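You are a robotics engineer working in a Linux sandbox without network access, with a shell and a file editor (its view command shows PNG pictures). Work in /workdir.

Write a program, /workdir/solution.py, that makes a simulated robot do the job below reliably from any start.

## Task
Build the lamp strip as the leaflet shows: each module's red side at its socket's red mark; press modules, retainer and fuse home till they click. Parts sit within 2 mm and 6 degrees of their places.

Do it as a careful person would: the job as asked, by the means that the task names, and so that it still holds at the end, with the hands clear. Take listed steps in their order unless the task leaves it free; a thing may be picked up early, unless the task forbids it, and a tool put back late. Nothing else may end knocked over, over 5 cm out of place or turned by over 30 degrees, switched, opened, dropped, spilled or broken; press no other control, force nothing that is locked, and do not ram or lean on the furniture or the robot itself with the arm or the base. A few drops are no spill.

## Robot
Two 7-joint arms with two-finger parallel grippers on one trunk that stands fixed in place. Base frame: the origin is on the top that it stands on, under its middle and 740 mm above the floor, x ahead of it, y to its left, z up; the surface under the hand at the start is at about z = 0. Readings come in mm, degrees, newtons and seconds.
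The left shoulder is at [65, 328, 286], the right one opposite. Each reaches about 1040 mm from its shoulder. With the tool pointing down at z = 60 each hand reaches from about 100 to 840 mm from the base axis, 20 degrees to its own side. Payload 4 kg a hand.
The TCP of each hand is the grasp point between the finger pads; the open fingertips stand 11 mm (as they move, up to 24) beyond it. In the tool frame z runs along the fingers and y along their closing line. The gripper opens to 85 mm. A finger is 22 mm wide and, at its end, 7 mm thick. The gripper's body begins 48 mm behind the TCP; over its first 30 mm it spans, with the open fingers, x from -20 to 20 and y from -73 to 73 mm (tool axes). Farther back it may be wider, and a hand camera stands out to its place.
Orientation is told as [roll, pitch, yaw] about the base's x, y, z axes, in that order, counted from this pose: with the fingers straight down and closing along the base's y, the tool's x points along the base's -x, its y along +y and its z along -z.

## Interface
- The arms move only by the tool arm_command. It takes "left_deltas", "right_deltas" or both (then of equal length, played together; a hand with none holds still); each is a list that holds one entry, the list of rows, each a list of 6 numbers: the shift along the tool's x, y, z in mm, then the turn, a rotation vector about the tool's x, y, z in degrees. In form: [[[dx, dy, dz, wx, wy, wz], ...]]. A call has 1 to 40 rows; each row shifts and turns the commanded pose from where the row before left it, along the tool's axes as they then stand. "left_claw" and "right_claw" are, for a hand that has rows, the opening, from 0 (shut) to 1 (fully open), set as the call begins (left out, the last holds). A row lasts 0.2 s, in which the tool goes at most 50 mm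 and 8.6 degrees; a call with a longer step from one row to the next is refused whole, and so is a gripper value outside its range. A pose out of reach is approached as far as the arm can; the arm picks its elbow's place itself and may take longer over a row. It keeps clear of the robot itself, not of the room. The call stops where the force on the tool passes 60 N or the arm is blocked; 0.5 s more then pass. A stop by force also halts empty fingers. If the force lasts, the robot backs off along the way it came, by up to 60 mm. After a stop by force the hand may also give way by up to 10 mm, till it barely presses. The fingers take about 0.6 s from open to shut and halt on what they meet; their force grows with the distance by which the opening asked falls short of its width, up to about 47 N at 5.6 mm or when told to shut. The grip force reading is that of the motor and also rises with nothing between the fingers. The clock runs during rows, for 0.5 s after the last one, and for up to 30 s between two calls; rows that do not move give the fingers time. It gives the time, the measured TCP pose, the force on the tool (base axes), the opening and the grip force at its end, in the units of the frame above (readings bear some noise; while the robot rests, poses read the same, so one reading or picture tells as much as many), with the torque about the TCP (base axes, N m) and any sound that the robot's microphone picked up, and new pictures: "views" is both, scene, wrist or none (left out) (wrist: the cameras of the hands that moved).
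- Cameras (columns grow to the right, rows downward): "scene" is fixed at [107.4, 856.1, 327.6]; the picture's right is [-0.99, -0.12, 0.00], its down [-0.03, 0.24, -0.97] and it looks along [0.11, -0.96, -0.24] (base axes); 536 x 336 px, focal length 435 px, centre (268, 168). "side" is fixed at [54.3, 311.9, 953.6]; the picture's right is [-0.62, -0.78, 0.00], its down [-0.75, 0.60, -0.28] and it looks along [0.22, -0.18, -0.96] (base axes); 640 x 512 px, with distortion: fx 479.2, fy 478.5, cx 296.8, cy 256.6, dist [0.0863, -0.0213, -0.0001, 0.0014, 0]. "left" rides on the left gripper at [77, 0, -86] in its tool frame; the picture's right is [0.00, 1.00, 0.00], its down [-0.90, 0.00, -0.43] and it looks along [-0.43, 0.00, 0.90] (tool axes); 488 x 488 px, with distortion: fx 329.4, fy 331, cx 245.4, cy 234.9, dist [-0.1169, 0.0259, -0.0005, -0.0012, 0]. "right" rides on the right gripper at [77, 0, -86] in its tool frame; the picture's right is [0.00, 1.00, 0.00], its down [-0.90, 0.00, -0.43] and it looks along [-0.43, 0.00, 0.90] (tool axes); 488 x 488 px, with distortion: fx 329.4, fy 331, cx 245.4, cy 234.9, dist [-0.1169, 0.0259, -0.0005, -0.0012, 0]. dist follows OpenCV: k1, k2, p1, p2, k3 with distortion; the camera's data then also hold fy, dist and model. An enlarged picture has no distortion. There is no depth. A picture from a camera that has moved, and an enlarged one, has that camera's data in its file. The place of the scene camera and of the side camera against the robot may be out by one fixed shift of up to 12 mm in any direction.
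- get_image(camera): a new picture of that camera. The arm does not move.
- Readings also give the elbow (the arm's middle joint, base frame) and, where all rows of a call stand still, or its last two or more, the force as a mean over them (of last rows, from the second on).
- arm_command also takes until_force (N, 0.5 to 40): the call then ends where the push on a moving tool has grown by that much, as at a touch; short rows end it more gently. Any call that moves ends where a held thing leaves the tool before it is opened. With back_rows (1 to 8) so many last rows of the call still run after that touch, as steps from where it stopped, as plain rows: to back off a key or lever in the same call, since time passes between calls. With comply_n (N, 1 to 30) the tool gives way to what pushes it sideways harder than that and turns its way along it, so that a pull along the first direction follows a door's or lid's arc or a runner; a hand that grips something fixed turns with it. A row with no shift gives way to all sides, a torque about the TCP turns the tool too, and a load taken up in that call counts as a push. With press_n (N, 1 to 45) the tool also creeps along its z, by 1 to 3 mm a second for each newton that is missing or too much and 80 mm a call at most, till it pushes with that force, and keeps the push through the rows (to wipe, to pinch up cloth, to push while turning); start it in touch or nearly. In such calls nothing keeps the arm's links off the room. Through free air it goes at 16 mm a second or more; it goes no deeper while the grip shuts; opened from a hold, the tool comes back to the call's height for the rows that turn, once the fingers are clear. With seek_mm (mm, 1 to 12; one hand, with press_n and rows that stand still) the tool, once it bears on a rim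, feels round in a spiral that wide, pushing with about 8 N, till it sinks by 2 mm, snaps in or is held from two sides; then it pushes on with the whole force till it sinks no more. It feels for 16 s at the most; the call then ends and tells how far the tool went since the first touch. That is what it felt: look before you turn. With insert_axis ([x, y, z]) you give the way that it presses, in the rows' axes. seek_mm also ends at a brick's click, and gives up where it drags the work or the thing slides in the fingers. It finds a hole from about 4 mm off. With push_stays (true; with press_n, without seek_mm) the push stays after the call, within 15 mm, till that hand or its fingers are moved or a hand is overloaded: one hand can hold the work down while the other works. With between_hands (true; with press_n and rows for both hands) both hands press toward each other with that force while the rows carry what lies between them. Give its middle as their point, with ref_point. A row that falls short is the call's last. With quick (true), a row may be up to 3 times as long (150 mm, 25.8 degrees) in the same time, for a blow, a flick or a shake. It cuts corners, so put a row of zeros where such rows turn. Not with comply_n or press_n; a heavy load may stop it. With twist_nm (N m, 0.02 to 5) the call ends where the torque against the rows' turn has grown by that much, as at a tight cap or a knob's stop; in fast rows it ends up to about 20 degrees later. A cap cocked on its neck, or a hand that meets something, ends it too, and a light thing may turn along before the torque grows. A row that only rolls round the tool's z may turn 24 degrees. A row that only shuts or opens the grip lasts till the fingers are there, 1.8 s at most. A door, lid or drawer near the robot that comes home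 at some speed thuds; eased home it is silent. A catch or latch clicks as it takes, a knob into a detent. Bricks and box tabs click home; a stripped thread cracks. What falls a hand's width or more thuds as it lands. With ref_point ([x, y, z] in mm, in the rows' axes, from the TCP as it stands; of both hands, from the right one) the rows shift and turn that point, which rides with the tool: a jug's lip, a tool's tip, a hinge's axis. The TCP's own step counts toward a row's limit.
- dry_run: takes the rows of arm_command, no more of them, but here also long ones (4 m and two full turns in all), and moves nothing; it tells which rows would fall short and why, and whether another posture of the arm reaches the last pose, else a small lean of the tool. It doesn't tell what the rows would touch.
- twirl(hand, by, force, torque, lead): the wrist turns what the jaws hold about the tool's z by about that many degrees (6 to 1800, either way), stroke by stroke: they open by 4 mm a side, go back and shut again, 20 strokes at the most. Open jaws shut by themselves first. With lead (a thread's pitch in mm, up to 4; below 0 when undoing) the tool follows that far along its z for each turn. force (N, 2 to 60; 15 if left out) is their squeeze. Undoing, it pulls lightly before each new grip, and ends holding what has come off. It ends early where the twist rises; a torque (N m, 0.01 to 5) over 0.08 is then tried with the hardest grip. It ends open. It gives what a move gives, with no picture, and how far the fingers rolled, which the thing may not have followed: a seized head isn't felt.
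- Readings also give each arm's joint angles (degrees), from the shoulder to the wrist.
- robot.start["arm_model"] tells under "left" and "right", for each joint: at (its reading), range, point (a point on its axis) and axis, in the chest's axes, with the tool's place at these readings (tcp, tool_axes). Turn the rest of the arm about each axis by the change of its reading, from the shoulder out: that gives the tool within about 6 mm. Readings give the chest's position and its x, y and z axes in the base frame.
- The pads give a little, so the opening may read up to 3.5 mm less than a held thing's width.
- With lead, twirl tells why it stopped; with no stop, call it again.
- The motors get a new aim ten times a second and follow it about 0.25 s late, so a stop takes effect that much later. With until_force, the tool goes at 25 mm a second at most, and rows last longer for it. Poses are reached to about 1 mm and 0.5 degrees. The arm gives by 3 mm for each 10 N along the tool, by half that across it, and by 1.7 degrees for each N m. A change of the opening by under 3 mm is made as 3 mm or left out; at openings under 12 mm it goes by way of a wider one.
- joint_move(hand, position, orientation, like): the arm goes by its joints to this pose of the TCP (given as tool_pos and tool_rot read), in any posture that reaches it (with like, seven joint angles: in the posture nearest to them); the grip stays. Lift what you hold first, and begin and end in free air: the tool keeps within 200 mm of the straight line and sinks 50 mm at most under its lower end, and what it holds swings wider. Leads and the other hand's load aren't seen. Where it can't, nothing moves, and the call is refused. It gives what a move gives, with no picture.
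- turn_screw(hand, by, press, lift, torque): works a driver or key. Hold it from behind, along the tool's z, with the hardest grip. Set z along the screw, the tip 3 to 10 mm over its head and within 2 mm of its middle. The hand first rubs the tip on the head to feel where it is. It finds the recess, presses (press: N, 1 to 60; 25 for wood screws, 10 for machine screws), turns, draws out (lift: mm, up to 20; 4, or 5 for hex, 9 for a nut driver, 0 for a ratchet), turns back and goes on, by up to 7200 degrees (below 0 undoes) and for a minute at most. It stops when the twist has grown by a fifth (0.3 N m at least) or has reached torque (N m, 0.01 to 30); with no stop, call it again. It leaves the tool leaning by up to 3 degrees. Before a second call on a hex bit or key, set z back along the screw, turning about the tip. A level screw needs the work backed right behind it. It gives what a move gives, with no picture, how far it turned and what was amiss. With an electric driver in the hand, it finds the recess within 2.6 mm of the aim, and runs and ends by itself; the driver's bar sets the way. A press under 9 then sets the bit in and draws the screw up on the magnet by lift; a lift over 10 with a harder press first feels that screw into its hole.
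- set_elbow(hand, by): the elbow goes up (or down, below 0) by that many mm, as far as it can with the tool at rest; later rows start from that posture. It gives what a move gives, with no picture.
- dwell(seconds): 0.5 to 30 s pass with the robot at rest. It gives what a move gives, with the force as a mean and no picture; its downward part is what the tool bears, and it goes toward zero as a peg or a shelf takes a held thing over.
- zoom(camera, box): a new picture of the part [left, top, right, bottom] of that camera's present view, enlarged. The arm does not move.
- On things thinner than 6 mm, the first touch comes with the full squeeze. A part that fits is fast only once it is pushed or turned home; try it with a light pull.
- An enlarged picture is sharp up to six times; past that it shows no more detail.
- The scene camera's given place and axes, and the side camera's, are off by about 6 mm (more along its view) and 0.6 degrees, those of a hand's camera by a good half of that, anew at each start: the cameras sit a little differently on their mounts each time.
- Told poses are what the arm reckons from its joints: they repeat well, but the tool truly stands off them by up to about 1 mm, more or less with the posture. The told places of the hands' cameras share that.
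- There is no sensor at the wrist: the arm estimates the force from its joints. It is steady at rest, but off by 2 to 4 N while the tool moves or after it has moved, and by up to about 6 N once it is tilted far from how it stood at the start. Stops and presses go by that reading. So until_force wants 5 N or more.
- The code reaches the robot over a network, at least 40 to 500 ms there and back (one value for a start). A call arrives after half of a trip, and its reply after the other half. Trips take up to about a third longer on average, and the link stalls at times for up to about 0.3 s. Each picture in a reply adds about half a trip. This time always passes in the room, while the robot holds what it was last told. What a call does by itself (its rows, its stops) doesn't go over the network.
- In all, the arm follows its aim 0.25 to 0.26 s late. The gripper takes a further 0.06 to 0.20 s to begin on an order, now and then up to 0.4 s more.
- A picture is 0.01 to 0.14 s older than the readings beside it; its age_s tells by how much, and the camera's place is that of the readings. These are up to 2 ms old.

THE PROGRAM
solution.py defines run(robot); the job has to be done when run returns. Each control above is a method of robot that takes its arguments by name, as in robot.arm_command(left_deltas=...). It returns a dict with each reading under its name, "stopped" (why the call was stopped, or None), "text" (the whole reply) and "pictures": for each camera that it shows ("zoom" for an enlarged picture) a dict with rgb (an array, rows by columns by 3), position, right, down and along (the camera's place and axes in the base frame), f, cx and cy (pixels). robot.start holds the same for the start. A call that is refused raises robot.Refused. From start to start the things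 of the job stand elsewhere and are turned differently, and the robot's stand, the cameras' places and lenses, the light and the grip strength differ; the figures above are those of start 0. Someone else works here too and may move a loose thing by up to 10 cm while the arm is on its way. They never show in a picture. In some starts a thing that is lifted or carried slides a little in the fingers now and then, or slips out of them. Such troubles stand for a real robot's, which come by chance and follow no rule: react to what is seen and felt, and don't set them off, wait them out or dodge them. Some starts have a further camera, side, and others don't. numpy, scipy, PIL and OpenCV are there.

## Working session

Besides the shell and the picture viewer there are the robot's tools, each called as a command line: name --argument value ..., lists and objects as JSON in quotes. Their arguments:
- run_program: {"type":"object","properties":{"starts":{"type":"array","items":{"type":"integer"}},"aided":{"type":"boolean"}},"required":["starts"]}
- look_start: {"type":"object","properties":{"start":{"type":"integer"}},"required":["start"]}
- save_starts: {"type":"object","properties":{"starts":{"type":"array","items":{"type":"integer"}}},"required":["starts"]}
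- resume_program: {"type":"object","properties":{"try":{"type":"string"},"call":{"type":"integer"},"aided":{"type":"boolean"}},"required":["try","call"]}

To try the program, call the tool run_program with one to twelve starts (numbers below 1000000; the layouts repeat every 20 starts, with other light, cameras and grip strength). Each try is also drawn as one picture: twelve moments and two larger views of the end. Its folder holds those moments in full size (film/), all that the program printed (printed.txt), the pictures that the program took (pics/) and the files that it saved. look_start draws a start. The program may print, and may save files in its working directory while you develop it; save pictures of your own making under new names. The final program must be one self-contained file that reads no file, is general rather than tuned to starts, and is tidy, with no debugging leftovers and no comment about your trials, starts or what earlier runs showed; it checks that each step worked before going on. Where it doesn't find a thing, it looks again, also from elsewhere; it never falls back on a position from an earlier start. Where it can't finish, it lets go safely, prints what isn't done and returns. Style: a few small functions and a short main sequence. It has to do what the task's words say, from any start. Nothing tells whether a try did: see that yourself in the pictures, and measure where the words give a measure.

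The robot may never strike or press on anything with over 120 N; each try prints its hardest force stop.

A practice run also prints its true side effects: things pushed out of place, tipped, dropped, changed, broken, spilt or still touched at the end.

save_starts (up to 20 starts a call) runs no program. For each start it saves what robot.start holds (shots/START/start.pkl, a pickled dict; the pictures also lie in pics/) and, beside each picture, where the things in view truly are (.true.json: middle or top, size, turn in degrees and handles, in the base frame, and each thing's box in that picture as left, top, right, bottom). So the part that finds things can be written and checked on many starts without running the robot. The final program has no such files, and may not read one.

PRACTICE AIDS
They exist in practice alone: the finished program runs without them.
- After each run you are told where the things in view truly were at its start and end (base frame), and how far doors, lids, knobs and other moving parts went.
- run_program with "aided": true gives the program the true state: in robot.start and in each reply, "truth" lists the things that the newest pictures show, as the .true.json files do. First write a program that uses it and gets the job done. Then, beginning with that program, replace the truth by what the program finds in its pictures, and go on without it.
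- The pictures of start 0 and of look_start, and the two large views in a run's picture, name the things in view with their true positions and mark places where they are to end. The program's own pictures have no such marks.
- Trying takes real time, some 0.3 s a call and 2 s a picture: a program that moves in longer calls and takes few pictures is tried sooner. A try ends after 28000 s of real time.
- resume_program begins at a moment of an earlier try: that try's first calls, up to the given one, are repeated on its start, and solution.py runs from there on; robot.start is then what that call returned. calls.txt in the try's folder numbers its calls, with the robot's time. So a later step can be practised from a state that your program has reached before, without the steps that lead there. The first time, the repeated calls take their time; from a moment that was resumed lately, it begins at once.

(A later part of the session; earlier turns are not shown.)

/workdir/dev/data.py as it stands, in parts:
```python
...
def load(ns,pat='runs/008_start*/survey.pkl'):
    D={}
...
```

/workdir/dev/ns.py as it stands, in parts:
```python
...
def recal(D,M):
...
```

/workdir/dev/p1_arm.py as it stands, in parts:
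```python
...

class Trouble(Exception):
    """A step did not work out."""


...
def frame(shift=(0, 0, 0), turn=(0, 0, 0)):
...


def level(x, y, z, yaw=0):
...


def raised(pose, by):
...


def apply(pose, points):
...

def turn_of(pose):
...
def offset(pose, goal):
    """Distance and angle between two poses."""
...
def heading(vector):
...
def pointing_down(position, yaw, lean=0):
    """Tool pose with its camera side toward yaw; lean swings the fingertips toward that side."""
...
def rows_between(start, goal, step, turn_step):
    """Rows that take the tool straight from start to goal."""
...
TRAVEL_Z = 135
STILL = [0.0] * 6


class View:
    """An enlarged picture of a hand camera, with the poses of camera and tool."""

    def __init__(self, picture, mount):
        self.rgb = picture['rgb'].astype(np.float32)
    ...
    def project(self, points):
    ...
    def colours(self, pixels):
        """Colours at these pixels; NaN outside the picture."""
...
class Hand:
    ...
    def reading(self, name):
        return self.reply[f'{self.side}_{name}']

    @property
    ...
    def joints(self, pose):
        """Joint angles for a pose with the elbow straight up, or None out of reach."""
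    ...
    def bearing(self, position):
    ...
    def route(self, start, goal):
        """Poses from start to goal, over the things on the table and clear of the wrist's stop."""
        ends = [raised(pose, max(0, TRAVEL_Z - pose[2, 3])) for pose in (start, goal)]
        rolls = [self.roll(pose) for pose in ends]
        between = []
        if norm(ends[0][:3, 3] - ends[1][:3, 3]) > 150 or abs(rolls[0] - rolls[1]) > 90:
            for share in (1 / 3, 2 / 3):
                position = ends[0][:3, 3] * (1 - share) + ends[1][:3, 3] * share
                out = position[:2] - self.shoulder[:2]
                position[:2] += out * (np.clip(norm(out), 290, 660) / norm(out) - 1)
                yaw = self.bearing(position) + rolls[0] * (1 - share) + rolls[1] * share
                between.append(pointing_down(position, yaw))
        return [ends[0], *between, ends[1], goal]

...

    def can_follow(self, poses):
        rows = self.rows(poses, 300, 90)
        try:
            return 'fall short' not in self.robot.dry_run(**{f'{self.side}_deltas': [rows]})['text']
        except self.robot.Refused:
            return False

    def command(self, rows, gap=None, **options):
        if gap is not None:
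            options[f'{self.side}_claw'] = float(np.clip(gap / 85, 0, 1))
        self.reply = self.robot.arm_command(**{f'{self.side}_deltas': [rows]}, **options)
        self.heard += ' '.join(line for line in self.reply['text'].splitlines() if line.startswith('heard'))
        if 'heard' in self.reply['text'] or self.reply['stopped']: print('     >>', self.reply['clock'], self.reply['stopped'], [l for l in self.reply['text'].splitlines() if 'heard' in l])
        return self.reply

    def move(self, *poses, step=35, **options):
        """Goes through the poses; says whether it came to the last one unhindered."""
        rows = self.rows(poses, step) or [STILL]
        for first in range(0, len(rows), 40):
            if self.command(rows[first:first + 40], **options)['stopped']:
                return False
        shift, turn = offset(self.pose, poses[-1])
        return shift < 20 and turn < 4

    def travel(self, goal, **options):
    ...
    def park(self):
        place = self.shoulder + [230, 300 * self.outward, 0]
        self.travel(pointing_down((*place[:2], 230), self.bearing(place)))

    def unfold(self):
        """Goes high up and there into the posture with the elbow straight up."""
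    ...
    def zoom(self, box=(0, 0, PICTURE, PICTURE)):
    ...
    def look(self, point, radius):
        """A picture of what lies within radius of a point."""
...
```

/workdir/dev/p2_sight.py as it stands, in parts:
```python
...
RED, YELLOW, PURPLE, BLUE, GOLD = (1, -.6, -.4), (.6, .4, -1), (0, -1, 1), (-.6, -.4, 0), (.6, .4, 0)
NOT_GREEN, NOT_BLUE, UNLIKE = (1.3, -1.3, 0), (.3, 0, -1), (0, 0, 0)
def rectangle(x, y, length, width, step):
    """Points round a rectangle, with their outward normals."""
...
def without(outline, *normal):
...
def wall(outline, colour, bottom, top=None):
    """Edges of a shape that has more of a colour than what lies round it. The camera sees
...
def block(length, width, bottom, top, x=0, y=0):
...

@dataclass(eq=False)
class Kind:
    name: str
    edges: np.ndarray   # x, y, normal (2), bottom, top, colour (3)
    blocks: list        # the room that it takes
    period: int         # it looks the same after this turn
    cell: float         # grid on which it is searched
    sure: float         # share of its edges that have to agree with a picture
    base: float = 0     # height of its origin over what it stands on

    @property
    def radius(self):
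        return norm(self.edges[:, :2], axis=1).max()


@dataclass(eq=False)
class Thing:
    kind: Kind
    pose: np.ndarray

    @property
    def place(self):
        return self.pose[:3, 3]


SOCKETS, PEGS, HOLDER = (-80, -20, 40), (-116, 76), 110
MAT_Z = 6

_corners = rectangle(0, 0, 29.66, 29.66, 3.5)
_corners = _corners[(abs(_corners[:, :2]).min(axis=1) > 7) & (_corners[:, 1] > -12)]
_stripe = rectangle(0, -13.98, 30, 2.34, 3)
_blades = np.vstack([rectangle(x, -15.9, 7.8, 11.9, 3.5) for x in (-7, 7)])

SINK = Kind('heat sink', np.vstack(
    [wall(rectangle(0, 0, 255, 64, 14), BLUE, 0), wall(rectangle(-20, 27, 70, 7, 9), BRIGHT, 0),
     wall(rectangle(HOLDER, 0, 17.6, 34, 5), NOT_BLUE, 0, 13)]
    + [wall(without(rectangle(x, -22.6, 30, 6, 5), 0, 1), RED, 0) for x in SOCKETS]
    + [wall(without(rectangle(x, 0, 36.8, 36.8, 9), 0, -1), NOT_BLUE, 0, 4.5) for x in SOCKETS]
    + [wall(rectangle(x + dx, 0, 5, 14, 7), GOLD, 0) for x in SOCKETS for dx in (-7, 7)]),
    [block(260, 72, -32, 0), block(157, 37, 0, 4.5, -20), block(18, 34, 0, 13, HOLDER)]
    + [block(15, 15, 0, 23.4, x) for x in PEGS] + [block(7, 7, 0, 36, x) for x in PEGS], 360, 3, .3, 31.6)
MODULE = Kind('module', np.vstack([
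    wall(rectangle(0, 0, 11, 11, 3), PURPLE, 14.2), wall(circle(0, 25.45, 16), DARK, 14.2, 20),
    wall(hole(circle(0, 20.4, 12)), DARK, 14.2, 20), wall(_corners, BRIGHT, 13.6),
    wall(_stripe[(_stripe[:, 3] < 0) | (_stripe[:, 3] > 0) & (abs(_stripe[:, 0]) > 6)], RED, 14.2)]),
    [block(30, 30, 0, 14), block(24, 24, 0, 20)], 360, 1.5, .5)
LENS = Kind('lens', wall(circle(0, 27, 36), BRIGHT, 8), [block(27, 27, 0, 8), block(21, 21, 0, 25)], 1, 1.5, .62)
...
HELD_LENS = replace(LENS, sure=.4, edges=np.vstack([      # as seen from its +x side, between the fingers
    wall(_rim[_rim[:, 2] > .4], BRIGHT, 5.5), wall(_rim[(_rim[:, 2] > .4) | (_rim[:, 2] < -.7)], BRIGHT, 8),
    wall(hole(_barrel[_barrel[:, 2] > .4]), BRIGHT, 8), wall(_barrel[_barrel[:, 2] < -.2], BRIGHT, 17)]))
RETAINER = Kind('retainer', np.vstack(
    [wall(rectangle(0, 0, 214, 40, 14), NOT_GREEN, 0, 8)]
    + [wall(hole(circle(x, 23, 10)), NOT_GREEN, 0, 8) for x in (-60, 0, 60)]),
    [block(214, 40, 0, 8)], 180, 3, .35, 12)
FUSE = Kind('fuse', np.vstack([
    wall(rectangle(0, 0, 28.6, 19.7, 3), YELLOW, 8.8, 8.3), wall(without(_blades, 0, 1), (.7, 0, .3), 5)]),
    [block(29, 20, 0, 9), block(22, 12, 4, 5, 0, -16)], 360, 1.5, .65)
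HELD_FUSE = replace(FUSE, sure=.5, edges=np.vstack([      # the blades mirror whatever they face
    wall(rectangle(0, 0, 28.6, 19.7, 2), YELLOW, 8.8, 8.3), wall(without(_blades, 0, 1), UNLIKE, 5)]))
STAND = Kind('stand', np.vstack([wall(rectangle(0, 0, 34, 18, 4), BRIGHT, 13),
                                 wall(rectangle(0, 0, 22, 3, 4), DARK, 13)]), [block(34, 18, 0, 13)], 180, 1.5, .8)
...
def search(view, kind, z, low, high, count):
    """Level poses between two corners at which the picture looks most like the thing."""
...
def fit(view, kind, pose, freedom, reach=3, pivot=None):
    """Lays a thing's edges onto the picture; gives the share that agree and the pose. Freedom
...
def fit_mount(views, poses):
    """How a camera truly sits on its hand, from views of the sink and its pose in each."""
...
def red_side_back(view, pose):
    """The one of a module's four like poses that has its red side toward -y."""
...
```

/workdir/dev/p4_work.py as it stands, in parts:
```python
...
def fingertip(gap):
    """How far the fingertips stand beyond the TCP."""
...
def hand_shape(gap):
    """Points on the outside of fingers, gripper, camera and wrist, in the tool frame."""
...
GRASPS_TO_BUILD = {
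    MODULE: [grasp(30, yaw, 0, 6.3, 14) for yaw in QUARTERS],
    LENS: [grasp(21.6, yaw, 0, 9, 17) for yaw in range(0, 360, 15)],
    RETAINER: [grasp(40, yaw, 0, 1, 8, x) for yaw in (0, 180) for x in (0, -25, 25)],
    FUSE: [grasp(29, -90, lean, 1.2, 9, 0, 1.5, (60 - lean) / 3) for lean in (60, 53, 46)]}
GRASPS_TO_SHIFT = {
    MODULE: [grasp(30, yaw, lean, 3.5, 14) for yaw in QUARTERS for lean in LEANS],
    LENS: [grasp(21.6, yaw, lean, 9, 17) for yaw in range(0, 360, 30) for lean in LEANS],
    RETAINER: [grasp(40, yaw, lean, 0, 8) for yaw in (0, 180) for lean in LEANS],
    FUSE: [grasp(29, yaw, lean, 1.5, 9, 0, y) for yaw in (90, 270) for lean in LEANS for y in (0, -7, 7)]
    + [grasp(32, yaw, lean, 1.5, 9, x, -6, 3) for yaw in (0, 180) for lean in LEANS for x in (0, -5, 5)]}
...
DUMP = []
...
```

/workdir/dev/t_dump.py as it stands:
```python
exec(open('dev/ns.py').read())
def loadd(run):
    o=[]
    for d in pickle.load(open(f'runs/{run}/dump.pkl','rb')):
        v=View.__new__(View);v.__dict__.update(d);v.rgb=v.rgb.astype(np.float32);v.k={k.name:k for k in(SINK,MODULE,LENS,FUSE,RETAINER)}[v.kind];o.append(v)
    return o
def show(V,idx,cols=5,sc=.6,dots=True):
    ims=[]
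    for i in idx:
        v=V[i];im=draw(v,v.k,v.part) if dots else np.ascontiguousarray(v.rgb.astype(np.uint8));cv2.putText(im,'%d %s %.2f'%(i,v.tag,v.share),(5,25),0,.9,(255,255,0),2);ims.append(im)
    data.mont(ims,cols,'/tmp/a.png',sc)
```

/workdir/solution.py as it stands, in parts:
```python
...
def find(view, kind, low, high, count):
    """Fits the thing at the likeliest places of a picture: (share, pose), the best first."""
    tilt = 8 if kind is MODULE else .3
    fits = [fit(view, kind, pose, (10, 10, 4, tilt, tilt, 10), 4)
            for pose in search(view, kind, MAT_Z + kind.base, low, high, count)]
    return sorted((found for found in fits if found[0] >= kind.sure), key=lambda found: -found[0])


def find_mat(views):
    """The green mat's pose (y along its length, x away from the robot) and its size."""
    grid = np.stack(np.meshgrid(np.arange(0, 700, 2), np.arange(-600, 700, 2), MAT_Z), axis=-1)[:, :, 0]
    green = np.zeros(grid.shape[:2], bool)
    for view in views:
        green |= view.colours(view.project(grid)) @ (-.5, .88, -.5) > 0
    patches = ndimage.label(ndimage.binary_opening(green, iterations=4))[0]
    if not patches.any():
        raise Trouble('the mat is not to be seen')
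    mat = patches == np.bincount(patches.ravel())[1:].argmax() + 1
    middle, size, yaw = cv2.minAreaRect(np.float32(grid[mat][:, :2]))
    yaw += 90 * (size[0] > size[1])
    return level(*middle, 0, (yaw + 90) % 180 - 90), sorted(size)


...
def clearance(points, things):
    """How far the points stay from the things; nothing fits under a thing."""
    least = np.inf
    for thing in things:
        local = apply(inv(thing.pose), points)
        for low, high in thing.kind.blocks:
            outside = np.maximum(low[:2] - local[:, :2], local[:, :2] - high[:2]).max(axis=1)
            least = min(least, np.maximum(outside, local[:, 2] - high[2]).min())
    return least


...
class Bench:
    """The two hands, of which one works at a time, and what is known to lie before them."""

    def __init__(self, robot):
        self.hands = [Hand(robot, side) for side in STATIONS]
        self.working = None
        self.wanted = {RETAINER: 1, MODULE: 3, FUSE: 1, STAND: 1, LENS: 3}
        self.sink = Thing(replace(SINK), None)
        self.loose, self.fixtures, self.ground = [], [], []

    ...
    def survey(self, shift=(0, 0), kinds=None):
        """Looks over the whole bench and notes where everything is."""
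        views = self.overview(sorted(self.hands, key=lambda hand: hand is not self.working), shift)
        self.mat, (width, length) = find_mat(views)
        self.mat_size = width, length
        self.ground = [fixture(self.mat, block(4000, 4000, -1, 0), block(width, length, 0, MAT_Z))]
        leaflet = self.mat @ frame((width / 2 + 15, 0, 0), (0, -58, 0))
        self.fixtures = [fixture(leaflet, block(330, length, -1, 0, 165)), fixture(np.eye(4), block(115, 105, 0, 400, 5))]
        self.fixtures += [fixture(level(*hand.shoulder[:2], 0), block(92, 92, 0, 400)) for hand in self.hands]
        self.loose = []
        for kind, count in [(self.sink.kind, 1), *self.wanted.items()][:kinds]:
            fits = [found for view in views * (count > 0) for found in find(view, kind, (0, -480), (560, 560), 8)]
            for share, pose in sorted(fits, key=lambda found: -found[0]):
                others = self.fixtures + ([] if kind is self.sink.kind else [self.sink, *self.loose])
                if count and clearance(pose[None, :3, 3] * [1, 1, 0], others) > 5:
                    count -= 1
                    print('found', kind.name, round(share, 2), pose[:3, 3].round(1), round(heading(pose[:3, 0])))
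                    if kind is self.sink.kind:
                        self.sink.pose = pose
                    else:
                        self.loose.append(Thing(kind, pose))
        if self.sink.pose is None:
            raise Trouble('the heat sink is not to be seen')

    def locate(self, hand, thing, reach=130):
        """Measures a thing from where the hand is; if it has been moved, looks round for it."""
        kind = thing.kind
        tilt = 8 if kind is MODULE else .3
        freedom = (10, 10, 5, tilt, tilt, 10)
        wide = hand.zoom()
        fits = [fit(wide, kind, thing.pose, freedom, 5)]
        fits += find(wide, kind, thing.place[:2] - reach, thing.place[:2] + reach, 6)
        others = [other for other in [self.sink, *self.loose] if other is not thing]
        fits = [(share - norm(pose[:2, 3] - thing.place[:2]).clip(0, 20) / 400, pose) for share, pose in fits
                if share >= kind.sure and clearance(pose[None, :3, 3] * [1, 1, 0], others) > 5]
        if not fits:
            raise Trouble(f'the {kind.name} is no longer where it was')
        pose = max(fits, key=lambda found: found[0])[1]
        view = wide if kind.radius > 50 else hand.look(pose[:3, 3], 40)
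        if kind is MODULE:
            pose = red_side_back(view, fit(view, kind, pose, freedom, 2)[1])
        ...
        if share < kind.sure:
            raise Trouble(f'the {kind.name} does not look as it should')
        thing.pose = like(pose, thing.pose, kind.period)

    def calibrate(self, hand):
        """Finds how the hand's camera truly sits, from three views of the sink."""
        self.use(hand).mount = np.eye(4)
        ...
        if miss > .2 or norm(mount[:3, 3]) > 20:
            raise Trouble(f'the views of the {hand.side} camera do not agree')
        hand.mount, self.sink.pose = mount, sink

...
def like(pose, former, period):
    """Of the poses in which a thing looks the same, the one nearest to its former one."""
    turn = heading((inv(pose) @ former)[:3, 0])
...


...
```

```bash
cd /workdir; cp solution.py /tmp/solution_v011.py; python3 - <<'E'
s=open('dev/p1_arm.py').read()
s=s.replace('''    def can_follow(self, poses):
        rows = self.rows(poses, 300, 90)
        try:
            return 'fall short' not in self.robot.dry_run(**{f'{self.side}_deltas': [rows]})['text']
        except self.robot.Refused:
            return False
''','''    def can_follow(self, poses):
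        rows = self.rows(poses, 300, 90)
        try:
            return 'fall short' not in self.robot.dry_run(**{f'{self.side}_deltas': [rows]})['text']
        except self.robot.Refused:
            return False
''')
a=s.index("        if 'heard' in self.reply['text'] or");b=s.index("        return self.reply\n")
s=s[:a]+'''        if 'heard' in self.reply['text'] or self.reply['stopped']: note('     >>', self.reply['clock'], str(self.reply['stopped']).split('; the commanded')[0], [l for l in self.reply['text'].splitlines() if 'heard' in l])  #dbg
        return not self.reply['stopped']
'''+s[b+len("        return self.reply\n"):]
s=s.replace('''    def command(self, rows, gap=None, **options):
''','''    def command(self, rows, gap=None, **options):
        """Plays rows; says whether they ran to their end."""
''')
s=s.replace('''        for first in range(0, len(rows), 40):
            if self.command(rows[first:first + 40], **options)['stopped']:
                return False
''','''        if not all(self.command(rows[first:first + 40], **options) for first in range(0, len(rows), 40)):
            return False
''')
s=s.replace("self.travel(pointing_down((*place[:2], 230), self.bearing(place)))","self.travel(pointing_down((*place[:2], 280), self.bearing(place)))")
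s=s.replace('''        ends = [raised(pose, max(0, TRAVEL_Z - pose[2, 3])) for pose in (start, goal)]
''','''        ends = [on_high(start), on_high(goal)]
''')
s=s.replace('''STILL = [0.0] * 6

''','''STILL = [0.0] * 6


def on_high(pose):
    return raised(pose, max(0, TRAVEL_Z - pose[2, 3]))

''')
s=s.replace('''class Trouble(Exception):''','''LOG, DUMP = [], []  #dbg
def note(*words): LOG.append(' '.join(str(np.round(w, 2)) if isinstance(w, (float, np.ndarray, tuple)) else str(w) for w in words))  #dbg
def dump(view, **more): DUMP.append(dict(view.__dict__, rgb=cv2.imencode('.png', view.rgb.astype(np.uint8))[1], **more))  #dbg
np.set_printoptions(suppress=True)  #dbg
class Trouble(Exception):''')
open('dev/p1_arm.py','w').write(s)

s=open('dev/p2_sight.py').read()
a=s.index("HELD_FUSE = replace");b=s.index("STAND = Kind(")
s=s[:a]+'''_ends = rectangle(0, .1, 27, 19.8, 3)
HELD_FUSE = replace(FUSE, sure=.5, edges=np.vstack([      # the pads hide its sides; its blades are mirrors
    wall(_ends[_ends[:, 3] != 0], YELLOW, 1, 8.3), wall(without(_blades, 0, 1), UNLIKE, 5)]))
'''+s[b:]
s=s.replace("_blades = np.vstack([rectangle(x, -15.9, 7.8, 11.9, 3.5) for x in (-7, 7)])","_blades = np.vstack([rectangle(x, -16.1, 7.85, 11.3, 2.5) for x in (-6.95, 6.95)])")
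s=s.replace('''    [block(214, 40, 0, 8)], 180, 3, .35, 12)
''','''    [block(214, 40, 0, 8)], 180, 3, .35, 12)
''')
open('dev/p2_sight.py','w').write(s)
E
cat > dev/p3_bench.py <<'E'


def find(view, kind, low, high, count):
    """Fits the thing at the likeliest places of a picture: (share, pose), the best first."""
    fits = [fit(view, kind, pose, (10, 10, 1, kind.tilt, kind.tilt, 10), 4)
            for pose in search(view, kind, MAT_Z + kind.base, low, high, count)]
    return sorted((found for found in fits if found[0] >= kind.sure), key=lambda found: -found[0])


def find_mat(views):
    """The green mat's pose (y along its length, x away from the robot) and its size."""
    grid = np.stack(np.meshgrid(np.arange(0, 700, 2), np.arange(-600, 700, 2), MAT_Z), axis=-1)[:, :, 0]
    green = np.zeros(grid.shape[:2], bool)
    for view in views:
        green |= view.colours(view.project(grid)) @ (-.5, .88, -.5) > 0
    patches = ndimage.label(ndimage.binary_opening(green, iterations=4))[0]
    if not patches.any():
        raise Trouble('the mat is not to be seen')
    mat = patches == np.bincount(patches.ravel())[1:].argmax() + 1
    middle, size, yaw = cv2.minAreaRect(np.float32(grid[mat][:, :2]))
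    yaw += 90 * (size[0] > size[1])
    return level(*middle, 0, (yaw + 90) % 180 - 90), sorted(size)


def like(pose, former, period):
    """Of the poses in which a thing looks the same, the one nearest to its former one."""
    turn = heading((inv(pose) @ former)[:3, 0])
    return pose @ level(0, 0, 0, period * round(turn / period))


# ---------------------------------------------------------------- the bench

STATIONS = {'right': [(290, 110), (400, -40)], 'left': [(400, 120), (290, -30)]}


def clearance(points, things):
    """How far the points stay from the things; nothing fits under a thing."""
    least = np.inf
    for thing in things:
        local = apply(inv(thing.pose), points)
        for low, high in thing.kind.blocks:
            outside = np.maximum(low[:2] - local[:, :2], local[:, :2] - high[:2]).max(axis=1)
            least = min(least, np.maximum(outside, local[:, 2] - high[2]).min())
    return least


def apart(pose, things):
    """How far the middle of a pose lies from the things, seen from above."""
    return clearance([(*pose[:2, 3], -50)], things)


def fixture(pose, *blocks):
    return Thing(Kind('fixture', None, blocks, 0, 0, 0), pose)


class Bench:
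    """The two hands, of which one works at a time, and what is known to lie before them."""

    def __init__(self, robot):
        self.hands = [Hand(robot, side) for side in STATIONS]
        self.working = self.way = None
        self.wanted = {RETAINER: 1, MODULE: 3, FUSE: 1, STAND: 1, LENS: 3}
        self.sink = Thing(replace(SINK), None)
        self.loose, self.fixtures, self.ground, self.rests = [], [], [], []

    def use(self, hand):
        if self.working not in (None, hand):
            self.working.park()
        self.working = hand
        return hand

    def besides(self, thing):
        return [other for other in (self.sink, *self.loose, *self.fixtures) if other is not thing]

    def overview(self, shift):
        views = []
        for hand in sorted(self.hands, key=lambda hand: hand is not self.working):
            for station in STATIONS[hand.side]:
                self.use(hand).travel(pointing_down((*np.add(station, shift), 330), -90 * hand.outward, 25.5), gap=85)
                views.append(hand.zoom())
                dump(views[-1], tag='survey', kind='lens', part=np.eye(4), share=0)  #dbg
        return views

    def survey(self, shift=(0, 0)):
        """Looks over the whole bench and notes where everything is."""
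        views = self.overview(shift)
        self.mat, self.mat_size = find_mat(views)
        width, length = self.mat_size
        self.ground = [fixture(self.mat, block(4000, 4000, -1, 0), block(width, length, 0, MAT_Z))]
        leaflet = self.mat @ frame((width / 2 + 15, 0, 0), (0, -58, 0))
        self.fixtures = [fixture(leaflet, block(330, length, -1, 0, 165)), fixture(np.eye(4), block(115, 105, 0, 400, 5)),
                         *(fixture(level(*hand.shoulder[:2], 0), block(92, 92, 0, 400)) for hand in self.hands)]
        found = []
        for kind, count in {self.sink.kind: 1, **self.wanted}.items():
            fits = [match for view in views * (count > 0) for match in find(view, kind, (0, -480), (560, 560), 8)]
            for share, pose in sorted(fits, key=lambda match: -match[0]):
                if count and apart(pose, self.fixtures + found) > 5:
                    count -= 1
                    found.append(Thing(kind, pose))
                    note('found', kind.name, share, pose[:3, 3].round(1), round(heading(pose[:3, 0])))  #dbg
            if not found:
                raise Trouble('the heat sink is not to be seen')
        self.sink, *self.loose = found
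        self.rests = self.rests or [replace(thing) for thing in found if thing.kind is RETAINER]

    def locate(self, hand, thing):
        """Measures a thing from where the hand is; if it has been moved, looks round for it."""
        kind, wide = thing.kind, hand.zoom()
        freedom = (10, 10, 5, kind.tilt, kind.tilt, 10)
        fits = [fit(wide, kind, thing.pose, freedom, 5), *find(wide, kind, thing.place[:2] - 130, thing.place[:2] + 130, 6)]
        fits = [(share - min(norm(pose[:2, 3] - thing.place[:2]), 20) / 400, pose) for share, pose in fits
                if share >= kind.sure and apart(pose, self.besides(thing)) > 5]
        if not fits:
            dump(wide, tag='lost', kind=kind.name, part=thing.pose, share=0)  #dbg
            raise Trouble(f'the {kind.name} is no longer where it was')
        pose = max(fits, key=lambda match: match[0])[1]
        view = wide if kind.radius > 50 else hand.look(pose[:3, 3], 40)
        if kind is MODULE:
            pose = red_side_back(view, fit(view, kind, pose, freedom, 2)[1])
        share, pose = fit(view, kind, pose, freedom, 2)
        note('located', kind.name, share, pose[:3, 3].round(1), round(heading(pose[:3, 0]), 1), 'moved', norm(pose[:2, 3] - thing.place[:2]))  #dbg
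        dump(view, tag='locate', kind=kind.name, part=pose, share=share)  #dbg
        if share < kind.sure:
            raise Trouble(f'the {kind.name} does not look as it should')
        thing.pose = like(pose, thing.pose, kind.period)

    def calibrate(self, hand):
        """Finds how the hand's camera truly sits, from three views of the sink."""
        self.use(hand).mount = np.eye(4)
        views, poses = [], []
        for roll, leans, z in ((0, (25, -20), 170), (-90, (0, 15), 170), (90, (0, 15), 150)):
            yaw = hand.bearing(self.sink.place) + roll
            choice = [pointing_down((*self.sink.place[:2], z), yaw, lean) for lean in leans]
            hand.travel(next((pose for pose in choice if hand.strain(pose) < 3), choice[-1]), gap=85)
            self.locate(hand, self.sink)
            views.append(hand.look(self.sink.place, 100))
            poses.append(fit(views[-1], SINK, self.sink.pose, (5, 5, 5, 1, 1, 3), 2)[1])
        mount, sink, miss = fit_mount(views, poses)
        note('mount', hand.side, mount[:3, 3].round(1), turn_of(mount), sink[:3, 3].round(1), round(miss, 3))  #dbg
        if miss > .2 or norm(mount[:3, 3]) > 20:
            raise Trouble(f'the views of the {hand.side} camera do not agree')
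        hand.mount, self.sink.pose = mount, sink

    def built_in(self, part, seat):
        """Notes a part as done: it takes room on the sink and hides some of its edges."""
        kind = self.sink.kind
        kind.edges = kind.edges[[clearance([edge[[0, 1, 5]]], [Thing(part.kind, seat)]) > 0 for edge in kind.edges]]
        kind.blocks = kind.blocks + [np.sort(apply(seat, corners), axis=0) for corners in part.kind.blocks]
        self.loose.remove(part)
        self.wanted[part.kind] -= 1
E
python3 - <<'E'
s=open('/workdir/dev/p2_sight.py').read()
s=s.replace('''    base: float = 0     # height of its origin over what it stands on
''','''    base: float = 0     # height of its origin over the mat
    tilt: float = .3    # how far from level it may stand
''')
s=s.replace("[block(30, 30, 0, 14), block(24, 24, 0, 20)], 360, 1.5, .5)","[block(30, 30, 0, 14), block(24, 24, 0, 20)], 360, 1.5, .5, tilt=8)")
open('/workdir/dev/p2_sight.py','w').write(s)
s=open('/workdir/dev/p4_work.py').read()
head=s[:s.index("@dataclass\nclass Way")]
open('/workdir/dev/p4_grasp.py','w').write(head+'''@dataclass
class Way:
    """How a hand takes a part and where it leaves it."""
    cost: float
    hand: Hand
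    part: Thing
    grasp: Grasp
    gaps: tuple         # opening of the fingers to take it and to leave it
    goal: np.ndarray
    final: bool = True
    origin: np.ndarray = None   # where it was lifted from

    def tool(self, pose):
        return pose @ self.grasp.pose


def room(bench, hand, part, pose, grasp):
    """How hard it is to have the open fingers round a part at this pose, and how far to open them."""
    tool = pose @ grasp.pose
    strain = hand.strain(tool) + hand.strain(on_high(tool))
    for play in (7, 4.5, 2.5) if strain < np.inf else ():
        points = apply(tool, hand_shape(grasp.width + 2 * play))
        free = clearance(points, bench.besides(part))
        if free > 1.2 and clearance(points, bench.ground) > -1:
            return strain + 3 / free + (7 - play) / 2, grasp.width + 2 * play
    return np.inf, 0


def ways(bench, part, pose, grasps, goals):
    """The ways to bring a part from this pose to one of the goals."""
    for hand, grasp in itertools.product(bench.hands, grasps):
        take, first_gap = room(bench, hand, part, pose, grasp)
        for goal in goals if take < np.inf else ():
            leave, last_gap = room(bench, hand, part, goal, grasp)
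            if leave < np.inf:
                cost = take + leave + grasp.cost + (hand is not bench.working)
                yield Way(cost, hand, part, grasp, (first_gap, last_gap), goal)


def least_cost(choice):
    return min((way.cost for way in choice), default=np.inf)


def detours(bench, part, seats):
    """The ways to shift a part to a free place on the mat from which it is easily built in."""
    width, length = np.subtract(bench.mat_size, 70) / 2
    others = bench.besides(part) + bench.rests * (part.kind is not RETAINER)
    places = [bench.mat @ level(x, y, MAT_Z) for x in np.linspace(-width, width, 6) for y in np.linspace(-length, length, 15)]
    places = sorted((place for place in places if apart(place, others) > part.kind.radius + 30),
                    key=lambda place: offset(place, bench.sink.pose)[0])[:24]
    spots = [place @ level(0, 0, 0, yaw) for place in places for yaw in range(0, part.kind.period, 30)]
    costs = [least_cost(ways(bench, part, spot, GRASPS_TO_BUILD[part.kind][:4], seats)) for spot in spots]
    good = [spots[i] for i in np.argsort(costs)[:20] if costs[i] < min(costs) + 3]
    return [replace(way, cost=way.cost + min(costs) + 3, final=False)
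            for way in ways(bench, part, part.pose, GRASPS_TO_SHIFT[part.kind], good)]


def choose(bench, kind, seats):
    """The easiest way to get on with a part of this kind."""
    parts = [thing for thing in bench.loose if thing.kind is kind]
    choice = [way for part in parts for way in ways(bench, part, part.pose, GRASPS_TO_BUILD[kind], seats)]
    if least_cost(choice) > 6:
        choice += [way for part in parts for way in detours(bench, part, seats)]
    for way in sorted(choice, key=lambda way: way.cost)[:20]:
        hand, take, leave = bench.use(way.hand), way.tool(way.part.pose), way.tool(way.goal)
        if hand.can_follow(hand.route(hand.pose, take) + hand.route(take, leave)):
            note('way', kind.name, way.final, hand.side, 'cost', way.cost, way.gaps, way.part.place.round(), way.goal[:3, 3].round(), 'lean', round(np.degrees(np.arccos(-way.grasp.pose[2, 2]))), np.round(hand.joints(take)), np.round(hand.joints(leave)))  #dbg
            return way
    raise Trouble(f'no hand can take the {kind.name}' if parts else f'no {kind.name} is to be seen')
''')
import os;os.remove('/workdir/dev/p4_work.py')
E
cat > dev/p5_work.py <<'E'


# ---------------------------------------------------------------- taking and leaving parts

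def approach(bench, kind, seats):
    """Brings a hand over a part, and chooses anew if the part lies otherwise than was thought."""
    for _ in range(4):
        way = choose(bench, kind, [bench.sink.pose @ seat for seat in seats])
        part, former = way.part, way.part.pose
        way.hand.travel(on_high(way.tool(former)), gap=way.gaps[0])
        bench.locate(way.hand, part)
        cost, gap = room(bench, way.hand, part, part.pose, way.grasp)
        shift, turn = offset(former, part.pose)
        if cost < np.inf and shift < 12 and turn < 20:
            return replace(way, gaps=(gap, way.gaps[1]))
    raise Trouble(f'the {kind.name} keeps moving')


def hover(way):
    """Lines the open fingers up just over the part; gives the tool's pose."""
    hand, part = way.hand, way.part
    above = level(0, 0, 22)
    hand.travel(on_high(way.tool(part.pose @ above)), gap=way.gaps[0])
    if not hand.move(way.tool(part.pose @ above), until_force=12):
        raise Trouble(f'something is in the way over the {part.kind.name}')
    for left in (3, 2, 1, 0):
        view = hand.look(part.place, part.kind.radius + 15)
        share, pose = fit(view, part.kind, part.pose, (3, 3, 1, 1, 1, 3), 2)
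        dump(view, tag='hover', kind=part.kind.name, part=pose, share=share)  #dbg
        if share < .6 * part.kind.sure or offset(pose, part.pose)[0] > 4:
            raise Trouble(f'the {part.kind.name} has been moved')
        part.pose = like(pose, part.pose, part.kind.period)
        note('  hover', share, offset(view.tool, way.tool(part.pose @ above)), part.place)  #dbg
        if not left or offset(view.tool, way.tool(part.pose @ above))[0] < 1:
            return view.tool
        hand.command(rows_between(view.tool, way.tool(part.pose @ above), 5, 3))


def take(way):
    """Grips the part and lifts it."""
    hand, part = way.hand, way.part
    if not hand.command(rows_between(hover(way), way.tool(part.pose), 4, 3), until_force=10):
        raise Trouble(f'the fingers met something beside the {part.kind.name}')
    hand.command([STILL] * 4, gap=0)
    note('  gap', hand.reading('finger_gap'), hand.reading('grasp_force'), hand.reading('contact_force'))  #dbg
    check_hold(way)
    way.origin = part.pose
    hand.move(raised(hand.pose, 25), step=10)
    measure_held(way)


def check_hold(way):
    if not -4.5 < way.hand.reading('finger_gap') - way.grasp.width < 2:
        note('gap', way.hand.reading('finger_gap'))  #dbg
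        raise Trouble(f'the {way.part.kind.name} is not rightly in the fingers')


HELD = {MODULE: (MODULE, (3, 1, 3, 1.5, 6, 1.5)), RETAINER: (RETAINER, (3, 1, 3, 1.5, 6, 1.5)),
        LENS: (HELD_LENS, (.7, .7, 2, 1, 1, 1)), FUSE: (HELD_FUSE, (3, 1, 3, .3, .5, .3))}


def measure_held(way):
    """Measures the held part, which may have slid in the fingers; gives the tool's pose."""
    check_hold(way)
    hand, part = way.hand, way.part
    model, freedom = HELD[part.kind]
    view = hand.look((hand.pose @ inv(way.grasp.pose))[:3, 3], part.kind.radius + 20)
    pads = view.tool @ level(0, 0, fingertip(way.grasp.width) - 4)
    facing = level(0, 0, 0, heading(way.grasp.pose[:3, 0]) * (part.kind is LENS))
    former = view.tool @ inv(way.grasp.pose) @ facing
    fits = [fit(view, model, raised(former, -slide), freedom, 1.5, pads) for slide in (0, 2, 4, 6, 8, -2, -4)]
    share, pose = max(fits, key=lambda match: match[0] - offset(match[1], former)[0] / 100)
    note('  in hand', share, pose[:3, 3] - former[:3, 3], turn_of(inv(view.tool) @ pose @ inv(former) @ view.tool))  #dbg
    dump(view, tag='hand', kind=part.kind.name, part=pose, share=share)  #dbg
    if share < .6 * model.sure:
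        raise Trouble(f'the {part.kind.name} has shifted in the fingers')
    part.pose = pose @ inv(facing)
    way.grasp = replace(way.grasp, pose=inv(part.pose) @ view.tool)
    return view.tool


def let_go(way, gap):
    way.hand.command([STILL] * 3, gap=gap)
    way.origin = None
    way.hand.move(on_high(way.hand.pose), step=15)


def set_down(way, pose, gap):
    way.hand.travel(on_high(way.tool(pose)))
    way.hand.move(raised(way.tool(pose), -4), until_force=6)
    let_go(way, gap)
    way.part.pose = pose


# ---------------------------------------------------------------- building parts in

LEAD = {MODULE: 7.5, LENS: 8, RETAINER: 20, FUSE: 15}   # a part is lined up this high over its seat
PRESS_POINTS = {MODULE: [(0, 0, 20)], RETAINER: [(30, 0, 8), (-30, 0, 8)], FUSE: [(0, 10, 4.5)]}


def upright(tool, position):
    return pointing_down(position, heading(tool[:3, 1]) + 90)


def find_seat(bench, way, local):
    """Carries the part over the sink and measures where its seat now is."""
    hand, tool = way.hand, way.tool(bench.sink.pose @ local)
    lookout = on_high(upright(tool, tool[:3, 3]))
    if way.part.kind is RETAINER:
        lookout = min((lookout @ level(0, y, 0) for y in (-75, 75)), key=hand.strain)
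    hand.travel(lookout)
    bench.locate(hand, bench.sink)
    measure_held(way)
    return bench.sink.pose @ local


def line_up(way, goal):
    """Brings the held part to a pose; gives the tool's pose."""
    hand, part = way.hand, way.part
    hand.travel(on_high(way.tool(goal)))
    hand.move(raised(way.tool(goal), 3), until_force=12)
    for left in (3, 2, 1, 0):
        tool = measure_held(way)
        note('  miss', part.place - goal[:3, 3], turn_of(part.pose @ inv(goal)))  #dbg
        if not left or norm((part.place - goal[:3, 3]) / (1, 1, 3)) < .6 and offset(part.pose, goal)[1] < .8:
            return tool
        hand.command(rows_between(tool, way.tool(goal), 5, 3), until_force=15)


def enter(way, seat):
    """Lowers the part till it bears, feeling round if that is on a rim; says whether it is in its seat."""
    hand, part = way.hand, way.part
    tool = line_up(way, level(*NUDGE) @ raised(seat, LEAD[part.kind]))
    hand.heard = ''
    if hand.command(rows_between(tool, raised(tool, seat[2, 3] - part.place[2] - 5), 2, 3), until_force=8):
        return False
    measure_held(way)
    note('  touch', part.place - seat[:3, 3], turn_of(part.pose @ inv(seat)), hand.reading('contact_force'))  #dbg
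    if part.place[2] - seat[2, 3] > 3.2:
        hand.command([STILL] * 2, press_n=10, seek_mm=3, insert_axis=(-hand.pose[2, :3]).tolist())
        note(hand.reply['text'][:600])  #dbg
        measure_held(way)
        note('  sought', part.place - seat[:3, 3], turn_of(part.pose @ inv(seat)), hand.reading('contact_force'))  #dbg
    return 'snap' in hand.heard or abs(part.place[2] - seat[2, 3]) < 3.2


def press_from_above(way, point):
    """Presses on a place of the part with the fingertips."""
    hand = way.hand
    touch = upright(hand.pose, point + (0, 0, fingertip(8)))
    hand.travel(raised(touch, 12), gap=8)
    if not hand.move(raised(touch, -8), step=2, until_force=8):
        hand.move(raised(hand.pose, -14), step=1)
        note('  top press', hand.reading('contact_force'), hand.pose[:3, 3] - touch[:3, 3])  #dbg
    hand.move(on_high(hand.pose), step=15)


def check_seated(way, seat):
    part = way.part
    view = way.hand.look(seat[:3, 3], part.kind.radius + 40)
    share, pose = fit(view, part.kind, seat, (3, 3, 1, 3, 3, 3), 2)
    dump(view, tag='after', kind=part.kind.name, part=pose, share=share, seat=seat)  #dbg
    note('  after', share, (inv(seat) @ pose)[:3, 3], turn_of(inv(seat) @ pose).round(1))  #dbg
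    shift, turn = offset(like(pose, seat, part.kind.period), seat)
    if part.kind is LENS and (share < .5 or shift > 3.5 or turn > 8):
        raise Trouble(f'the {part.kind.name} does not sit in its place')


def build_in(bench, way):
    hand, part = way.hand, way.part
    local = inv(bench.sink.pose) @ way.goal
    for left in (2, 1, 0):
        seat = find_seat(bench, way, local)
        if enter(way, seat):
            break
        if not left:
            raise Trouble(f'the {part.kind.name} does not go in')
    if part.kind in PRESS_POINTS:
        hand.command([STILL] * 12, press_n=45, insert_axis=(-hand.pose[2, :3]).tolist())
        note('  press', hand.reading('contact_force'), hand.reading('finger_gap'))  #dbg
    let_go(way, way.gaps[1])
    for point in PRESS_POINTS.get(part.kind, []) * 2:
        if 'snap' not in hand.heard:
            press_from_above(way, apply(seat, point))
    if part.kind in PRESS_POINTS and 'snap' not in hand.heard:
        raise Trouble(f'the {part.kind.name} has not clicked')
    check_seated(way, seat)
    bench.built_in(part, local)


def fit_part(bench, kind, seats):
    """Builds in one part of this kind, after shifting it to a better place if it needs that."""
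    for _ in range(3):
        way = bench.way = approach(bench, kind, seats)
        take(way)
        if way.final:
            return build_in(bench, way)
        set_down(way, way.goal, way.gaps[1])
    raise Trouble(f'the {kind.name} lies badly wherever it is put')


# ---------------------------------------------------------------- the job

FUSE_ON_END = frame((0, 0, 23), (0, 0, 90)) @ frame(turn=(90, 0, 0)) @ level(0, 0, -4.5)
STEPS = [*((MODULE, [level(x, 0, 0)]) for x in SOCKETS),
         *((LENS, [level(x, 0, 15, yaw) for yaw in range(0, 360, 30)]) for x in SOCKETS),
         (RETAINER, [level(-20, 0, 23.4, yaw) for yaw in (0, 180)]),
         (FUSE, [level(HOLDER, 0, 0, yaw) @ FUSE_ON_END for yaw in (0, 180)])]
NUDGE = (0, 0, 0)  #dbg


def free_hand(bench):
    """Lays back a part that is still held, and takes the hand up."""
    way, bench.way = bench.way, None
    if way and way.hand.reading('finger_gap') > 8:
        if way.origin is None:
            let_go(way, max(way.hand.reading('finger_gap'), min(way.gaps)))
        else:
            set_down(way, way.origin, way.gaps[0])
    elif way:
        way.hand.move(on_high(way.hand.pose), step=15)


def persist(bench, step, *arguments):
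    """Does a step; after a trouble it looks over the bench again, from elsewhere, and tries anew."""
    for shift in (None, (0, 0), (40, 50), (-40, -50), (40, -50), (-40, 50)):
        try:
            if shift:
                bench.survey(shift)
            return step(*arguments)
        except Trouble as trouble:
            reason = trouble
            note('TROUBLE', trouble, 'at', bench.working.reply['clock'])  #dbg
            print('Trouble:', trouble)
            free_hand(bench)
    raise reason


def run(robot):
    bench, steps = Bench(robot), list(STEPS)
    try:
        for hand in bench.hands:
            hand.unfold()
            hand.park()
        persist(bench, bench.survey)
        for hand in reversed(bench.hands):
            persist(bench, bench.calibrate, hand)
        persist(bench, bench.survey)
        while steps:
            persist(bench, fit_part, bench, *steps[0])
            steps.pop(0)
        bench.working.park()
        print('The lamp strip is built.')
    except (Trouble, robot.Refused) as trouble:
        print(f'Not built in: {", ".join(kind.name for kind, _ in steps)} ({trouble})')
    finally:  #dbg
        import pickle; pickle.dump(DUMP, open('dump.pkl', 'wb')); open('log.txt', 'w').write('\n'.join(LOG) + '\n')  #dbg
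E
cat > dev/build.sh <<'E'
#!/bin/bash
cd /workdir
if [ "$1" = final ]; then cat dev/p[0-9]_*.py | grep -v '#dbg$' > solution.py; else cat dev/p[0-9]_*.py > solution.py; [ -n "$1" ] && echo "$1" >> solution.py; fi
python3 -c "import solution" && wc -l solution.py; rm -rf __pycache__
E
chmod +x dev/build.sh
python3 - <<'E'
s=open('/workdir/dev/t_dump.py').read()
s=s.replace("v.rgb=v.rgb.astype(np.float32);","v.rgb=(cv2.imdecode(v.rgb,1) if v.rgb.ndim<3 else v.rgb).astype(np.float32);")
open('/workdir/dev/t_dump.py','w').write(s)
E
cat > dev/t_plan.py <<'E'
exec(open('dev/ns.py').read())
import time
D=data.load(globals());M=pickle.load(open('/tmp/M.pkl','rb'));recal(D,M)
class R: pass
for s in map(int,sys.argv[1:]):
    r=R();r.start=pickle.load(open(f'shots/{s}/start.pkl','rb'))
    b=Bench(r);b.overview=lambda *a:[v for v in D[s][0] if v.tag=='wide']
    LOG.clear();t=time.time();b.survey();print(s,'%.1f s'%(time.time()-t),[(l.split()[1][:3],l.split('[')[0].split()[-1],l.split(']')[0].split()[-1]) for l in LOG])
    for h in b.hands: h.can_follow=lambda p:True;h.park=lambda:0
    for kind,seats in STEPS:
        t=time.time()
        try:
            w=choose(b,kind,[b.sink.pose@x for x in seats]);o=LOG[-1].split('lean')[0]+LOG[-1].split('lean')[1][:3]
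            if not w.final:
                w.part.pose=w.goal;w=choose(b,kind,[b.sink.pose@x for x in seats]);o+=' => '+LOG[-1].split('lean')[0]+LOG[-1].split('lean')[1][:3]
            b.built_in(w.part,inv(b.sink.pose)@w.goal)
        except Trouble as e: o=str(e)
        if w.cost>4 or '=>' in o or 'no ' in o or time.time()-t>3:print('   ',o,'%.1f s'%(time.time()-t))
E
dev/build.sh; python3 dev/t_plan.py 1 2 5 6 8 10 12 14 15 17 18 19
```

```text
981 solution.py
1 11.9 s [('hea', '0.92', '37.6'), ('ret', '0.65', '19.4'), ('mod', '0.83', '6.6'), ('mod', '0.81', '6.3'), ('mod', '0.71', '5.6'), ('fus', '1.0', '9.'), ('sta', '1.0', '7.5'), ('len', '1.0', '7.5'), ('len', '0.89', '5.9'), ('len', '0.86', '5.9')]
    way fuse False right cost 10.96 [43 43] [481. -87.   9.] [ 425. -130.    6.]  0  => way fuse True left cost 9.28 [43 43] [ 425. -130.    6.] [295.  35.  60.]  60 4.4 s
2 13.0 s [('hea', '0.87', '38.8'), ('ret', '0.83', '19.8'), ('mod', '0.9', '6.3'), ('mod', '0.84', '5.5'), ('mod', '0.74', '5.1'), ('fus', '1.0', '6.'), ('sta', '1.0', '5.8'), ('len', '1.0', '6.9'), ('len', '0.94', '5.9'), ('len', '0.72', '5.9')]
    way lens False left cost 6.12 [35.6 35.6] [ 56. -92.   6.] [ 191. -134.    6.]  12 => way lens True left cost 0.99 [35.6 35.6] [ 191. -134.    6.] [245.  51.  54.]  0  2.1 s
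    way fuse False left cost 17.03 [46 46] [398. -93.   6.] [ 237. -223.    6.]  0  => way fuse True left cost 8.46 [43 43] [ 237. -223.    6.] [245. -14.  62.]  60 3.7 s
5 12.9 s [('hea', '0.94', '36.3'), ('ret', '0.64', '18.5'), ('mod', '0.91', '5.'), ('mod', '0.87', '5.3'), ('mod', '0.8', '5.3'), ('fus', '1.0', '6.5'), ('sta', '1.0', '5.4'), ('len', '0.86', '5.9'), ('len', '0.86', '5.9'), ('len', '0.81', '5.9')]
    way module True right cost 4.83 [44 44] [289. 326.   5.] [321.  80.  36.]  0  0.0 s
    way fuse False right cost 13.25 [43 43] [ 482. -129.    7.] [ 378. -230.    6.]  0  => way fuse True left cost 10.28 [43 43] [ 378. -230.    6.] [333. 154.  59.]  60 5.4 s
6 12.8 s [('hea', '0.94', '36.4'), ('ret', '0.64', '17.9'), ('mod', '0.86', '6.2'), ('mod', '0.83', '6.5'), ('mod', '0.7', '6.5'), ('fus', '1.0', '5.2'), ('sta', '1.0', '6.'), ('len', '0.89', '5.9'), ('len', '0.83', '5.9'), ('len', '0.72', '6.')]
    way module True right cost 4.07 [44 44] [209. 233.   6.] [299. 175.  36.]  0  0.0 s
    way module True right cost 6.46 [44 44] [264. 349.   7.] [299.  55.  37.]  0  3.4 s
    way fuse False left cost 13.83 [43 43] [359.  62.   5.] [ 291. -177.    6.]  0  => way fuse True left cost 9.68 [43 43] [ 291. -177.    6.] [299. -11.  60.]  60 4.5 s
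8 12.9 s [('hea', '0.91', '35.9'), ('ret', '0.61', '18.4'), ('mod', '0.83', '5.4'), ('mod', '0.79', '5.6'), ('mod', '0.7', '5.'), ('fus', '0.98', '9.1'), ('sta', '1.0', '7.5'), ('len', '1.0', '6.8'), ('len', '0.92', '5.9')]
    way module True left cost 4.16 [44 44] [411. 297.   5.] [295. 221.  36.]  0  0.0 s
    way module False left cost 9.84 [44 44] [200. 338.   5.] [ 379. -131.    6.]  36 => way module True left cost 1.57 [44 44] [ 379. -131.    6.] [295. 101.  36.]  0  2.3 s
    no lens is to be seen 0.0 s
    way fuse False right cost 15.0 [38. 43.] [461. -74.   9.] [ 426. -131.    6.]  0  => way fuse True left cost 9.27 [43 43] [ 426. -131.    6.] [295.  36.  59.]  60 4.3 s
10 13.3 s [('hea', '0.85', '37.'), ('ret', '0.64', '18.5'), ('mod', '0.86', '6.8'), ('mod', '0.83', '5.9'), ('mod', '0.73', '5.3'), ('sta', '1.0', '5.4'), ('len', '0.92', '5.9'), ('len', '0.89', '5.9'), ('len', '0.78', '5.9')]
    no fuse is to be seen 0.0 s
12 13.4 s [('hea', '0.86', '38.1'), ('ret', '0.86', '19.4'), ('mod', '0.9', '5.4'), ('mod', '0.8', '5.9'), ('mod', '0.79', '5.2'), ('fus', '0.98', '6.6'), ('sta', '1.0', '5.1'), ('len', '0.83', '6.'), ('len', '0.75', '6.'), ('len', '0.75', '5.9')]
    way fuse False left cost 14.11 [43 43] [ 437. -221.    7.] [426. 169.   6.]  0  => way fuse True right cost 9.37 [43 43] [426. 169.   6.] [ 245. -124.   61.]  60 5.0 s
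14 13.0 s [('hea', '0.8', '37.6'), ('ret', '0.77', '19.2'), ('mod', '0.77', '4.8'), ('mod', '0.71', '6.'), ('mod', '0.71', '5.9'), ('fus', '1.0', '6.1'), ('sta', '1.0', '5.9'), ('len', '1.0', '6.8'), ('len', '0.89', '5.9'), ('len', '0.86', '5.9')]
    way module True left cost 4.45 [44 44] [389. 360.   6.] [245. 159.  38.]  0  0.0 s
    way fuse False left cost 12.98 [43 43] [308.  57.   6.] [425. 359.   6.]  0  => way fuse True right cost 9.23 [43 43] [425. 359.   6.] [244.  25.  60.]  60 3.8 s
15 13.1 s [('hea', '0.91', '37.4'), ('ret', '0.88', '19.2'), ('mod', '0.89', '5.8'), ('mod', '0.71', '4.7'), ('mod', '0.7', '5.6'), ('fus', '1.0', '5.'), ('sta', '1.0', '5.4'), ('len', '0.89', '6.'), ('len', '0.86', '5.9'), ('len', '0.83', '5.9')]
    way module False left cost 7.32 [44 44] [248. 438.   6.] [190. -41.   6.]  24 => way module True right cost 2.64 [44 44] [190. -41.   6.] [245. 159.  37.]  0  3.9 s
    way module False right cost 7.57 [44 44] [143. 301.   5.] [ 331. -175.    6.]  24 => way module True right cost 1.71 [44 44] [ 331. -175.    6.] [245.  99.  38.]  0  2.5 s
    way fuse False left cost 13.13 [43 43] [298. -13.   5.] [375. 408.   6.]  0  => way fuse True right cost 9.93 [43 43] [375. 408.   6.] [244.  25.  61.]  60 4.2 s
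17 13.2 s [('hea', '0.84', '36.9'), ('ret', '0.83', '18.8'), ('mod', '0.87', '5.6'), ('mod', '0.86', '6.1'), ('mod', '0.86', '6.1'), ('fus', '1.0', '6.4'), ('sta', '1.0', '5.7'), ('len', '1.0', '5.9'), ('len', '0.86', '5.9'), ('len', '0.83', '5.9')]
    way module True right cost 5.67 [35. 44.] [175.  48.   6.] [ 246. -107.   37.]  0  0.0 s
    way fuse False left cost 13.29 [43 43] [ 444. -159.    6.] [435. 112.   6.]  0  => way fuse True right cost 9.49 [43 43] [435. 112.   6.] [ 245. -182.   60.]  60 5.6 s
18 12.9 s [('hea', '0.89', '36.9'), ('ret', '0.88', '19.4'), ('mod', '0.91', '6.1'), ('mod', '0.84', '6.'), ('mod', '0.77', '5.2'), ('fus', '1.0', '5.4'), ('sta', '1.0', '5.4'), ('len', '1.0', '7.'), ('len', '0.83', '5.9'), ('len', '0.78', '5.9')]
    way fuse False left cost 12.61 [43 43] [ 251. -197.    5.] [423. 168.   6.]  0  => way fuse True right cost 9.33 [43 43] [423. 168.   6.] [ 247. -125.   60.]  60 4.9 s
19 13.1 s [('hea', '0.87', '37.2'), ('ret', '0.88', '17.8'), ('mod', '0.8', '6.4'), ('mod', '0.8', '5.7'), ('mod', '0.6', '5.1'), ('fus', '1.0', '5.9'), ('sta', '1.0', '6.7'), ('len', '0.94', '5.9'), ('len', '0.72', '6.'), ('len', '0.69', '5.9')]
    way module True left cost 4.39 [44 44] [437. 286.   6.] [244. 160.  37.]  0  0.0 s
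    way module False left cost 7.72 [44 44] [262. 377.   5.] [ 238. -133.    6.]  24 => way module True left cost 1.87 [44 44] [ 238. -133.    6.] [244. 100.  37.]  0  3.5 s
    way fuse False left cost 14.09 [43 43] [302. 196.   6.] [377. 404.   6.]  12 => way fuse True right cost 9.25 [43 43] [377. 404.   6.] [244.  25.  60.]  60 3.3 s
```

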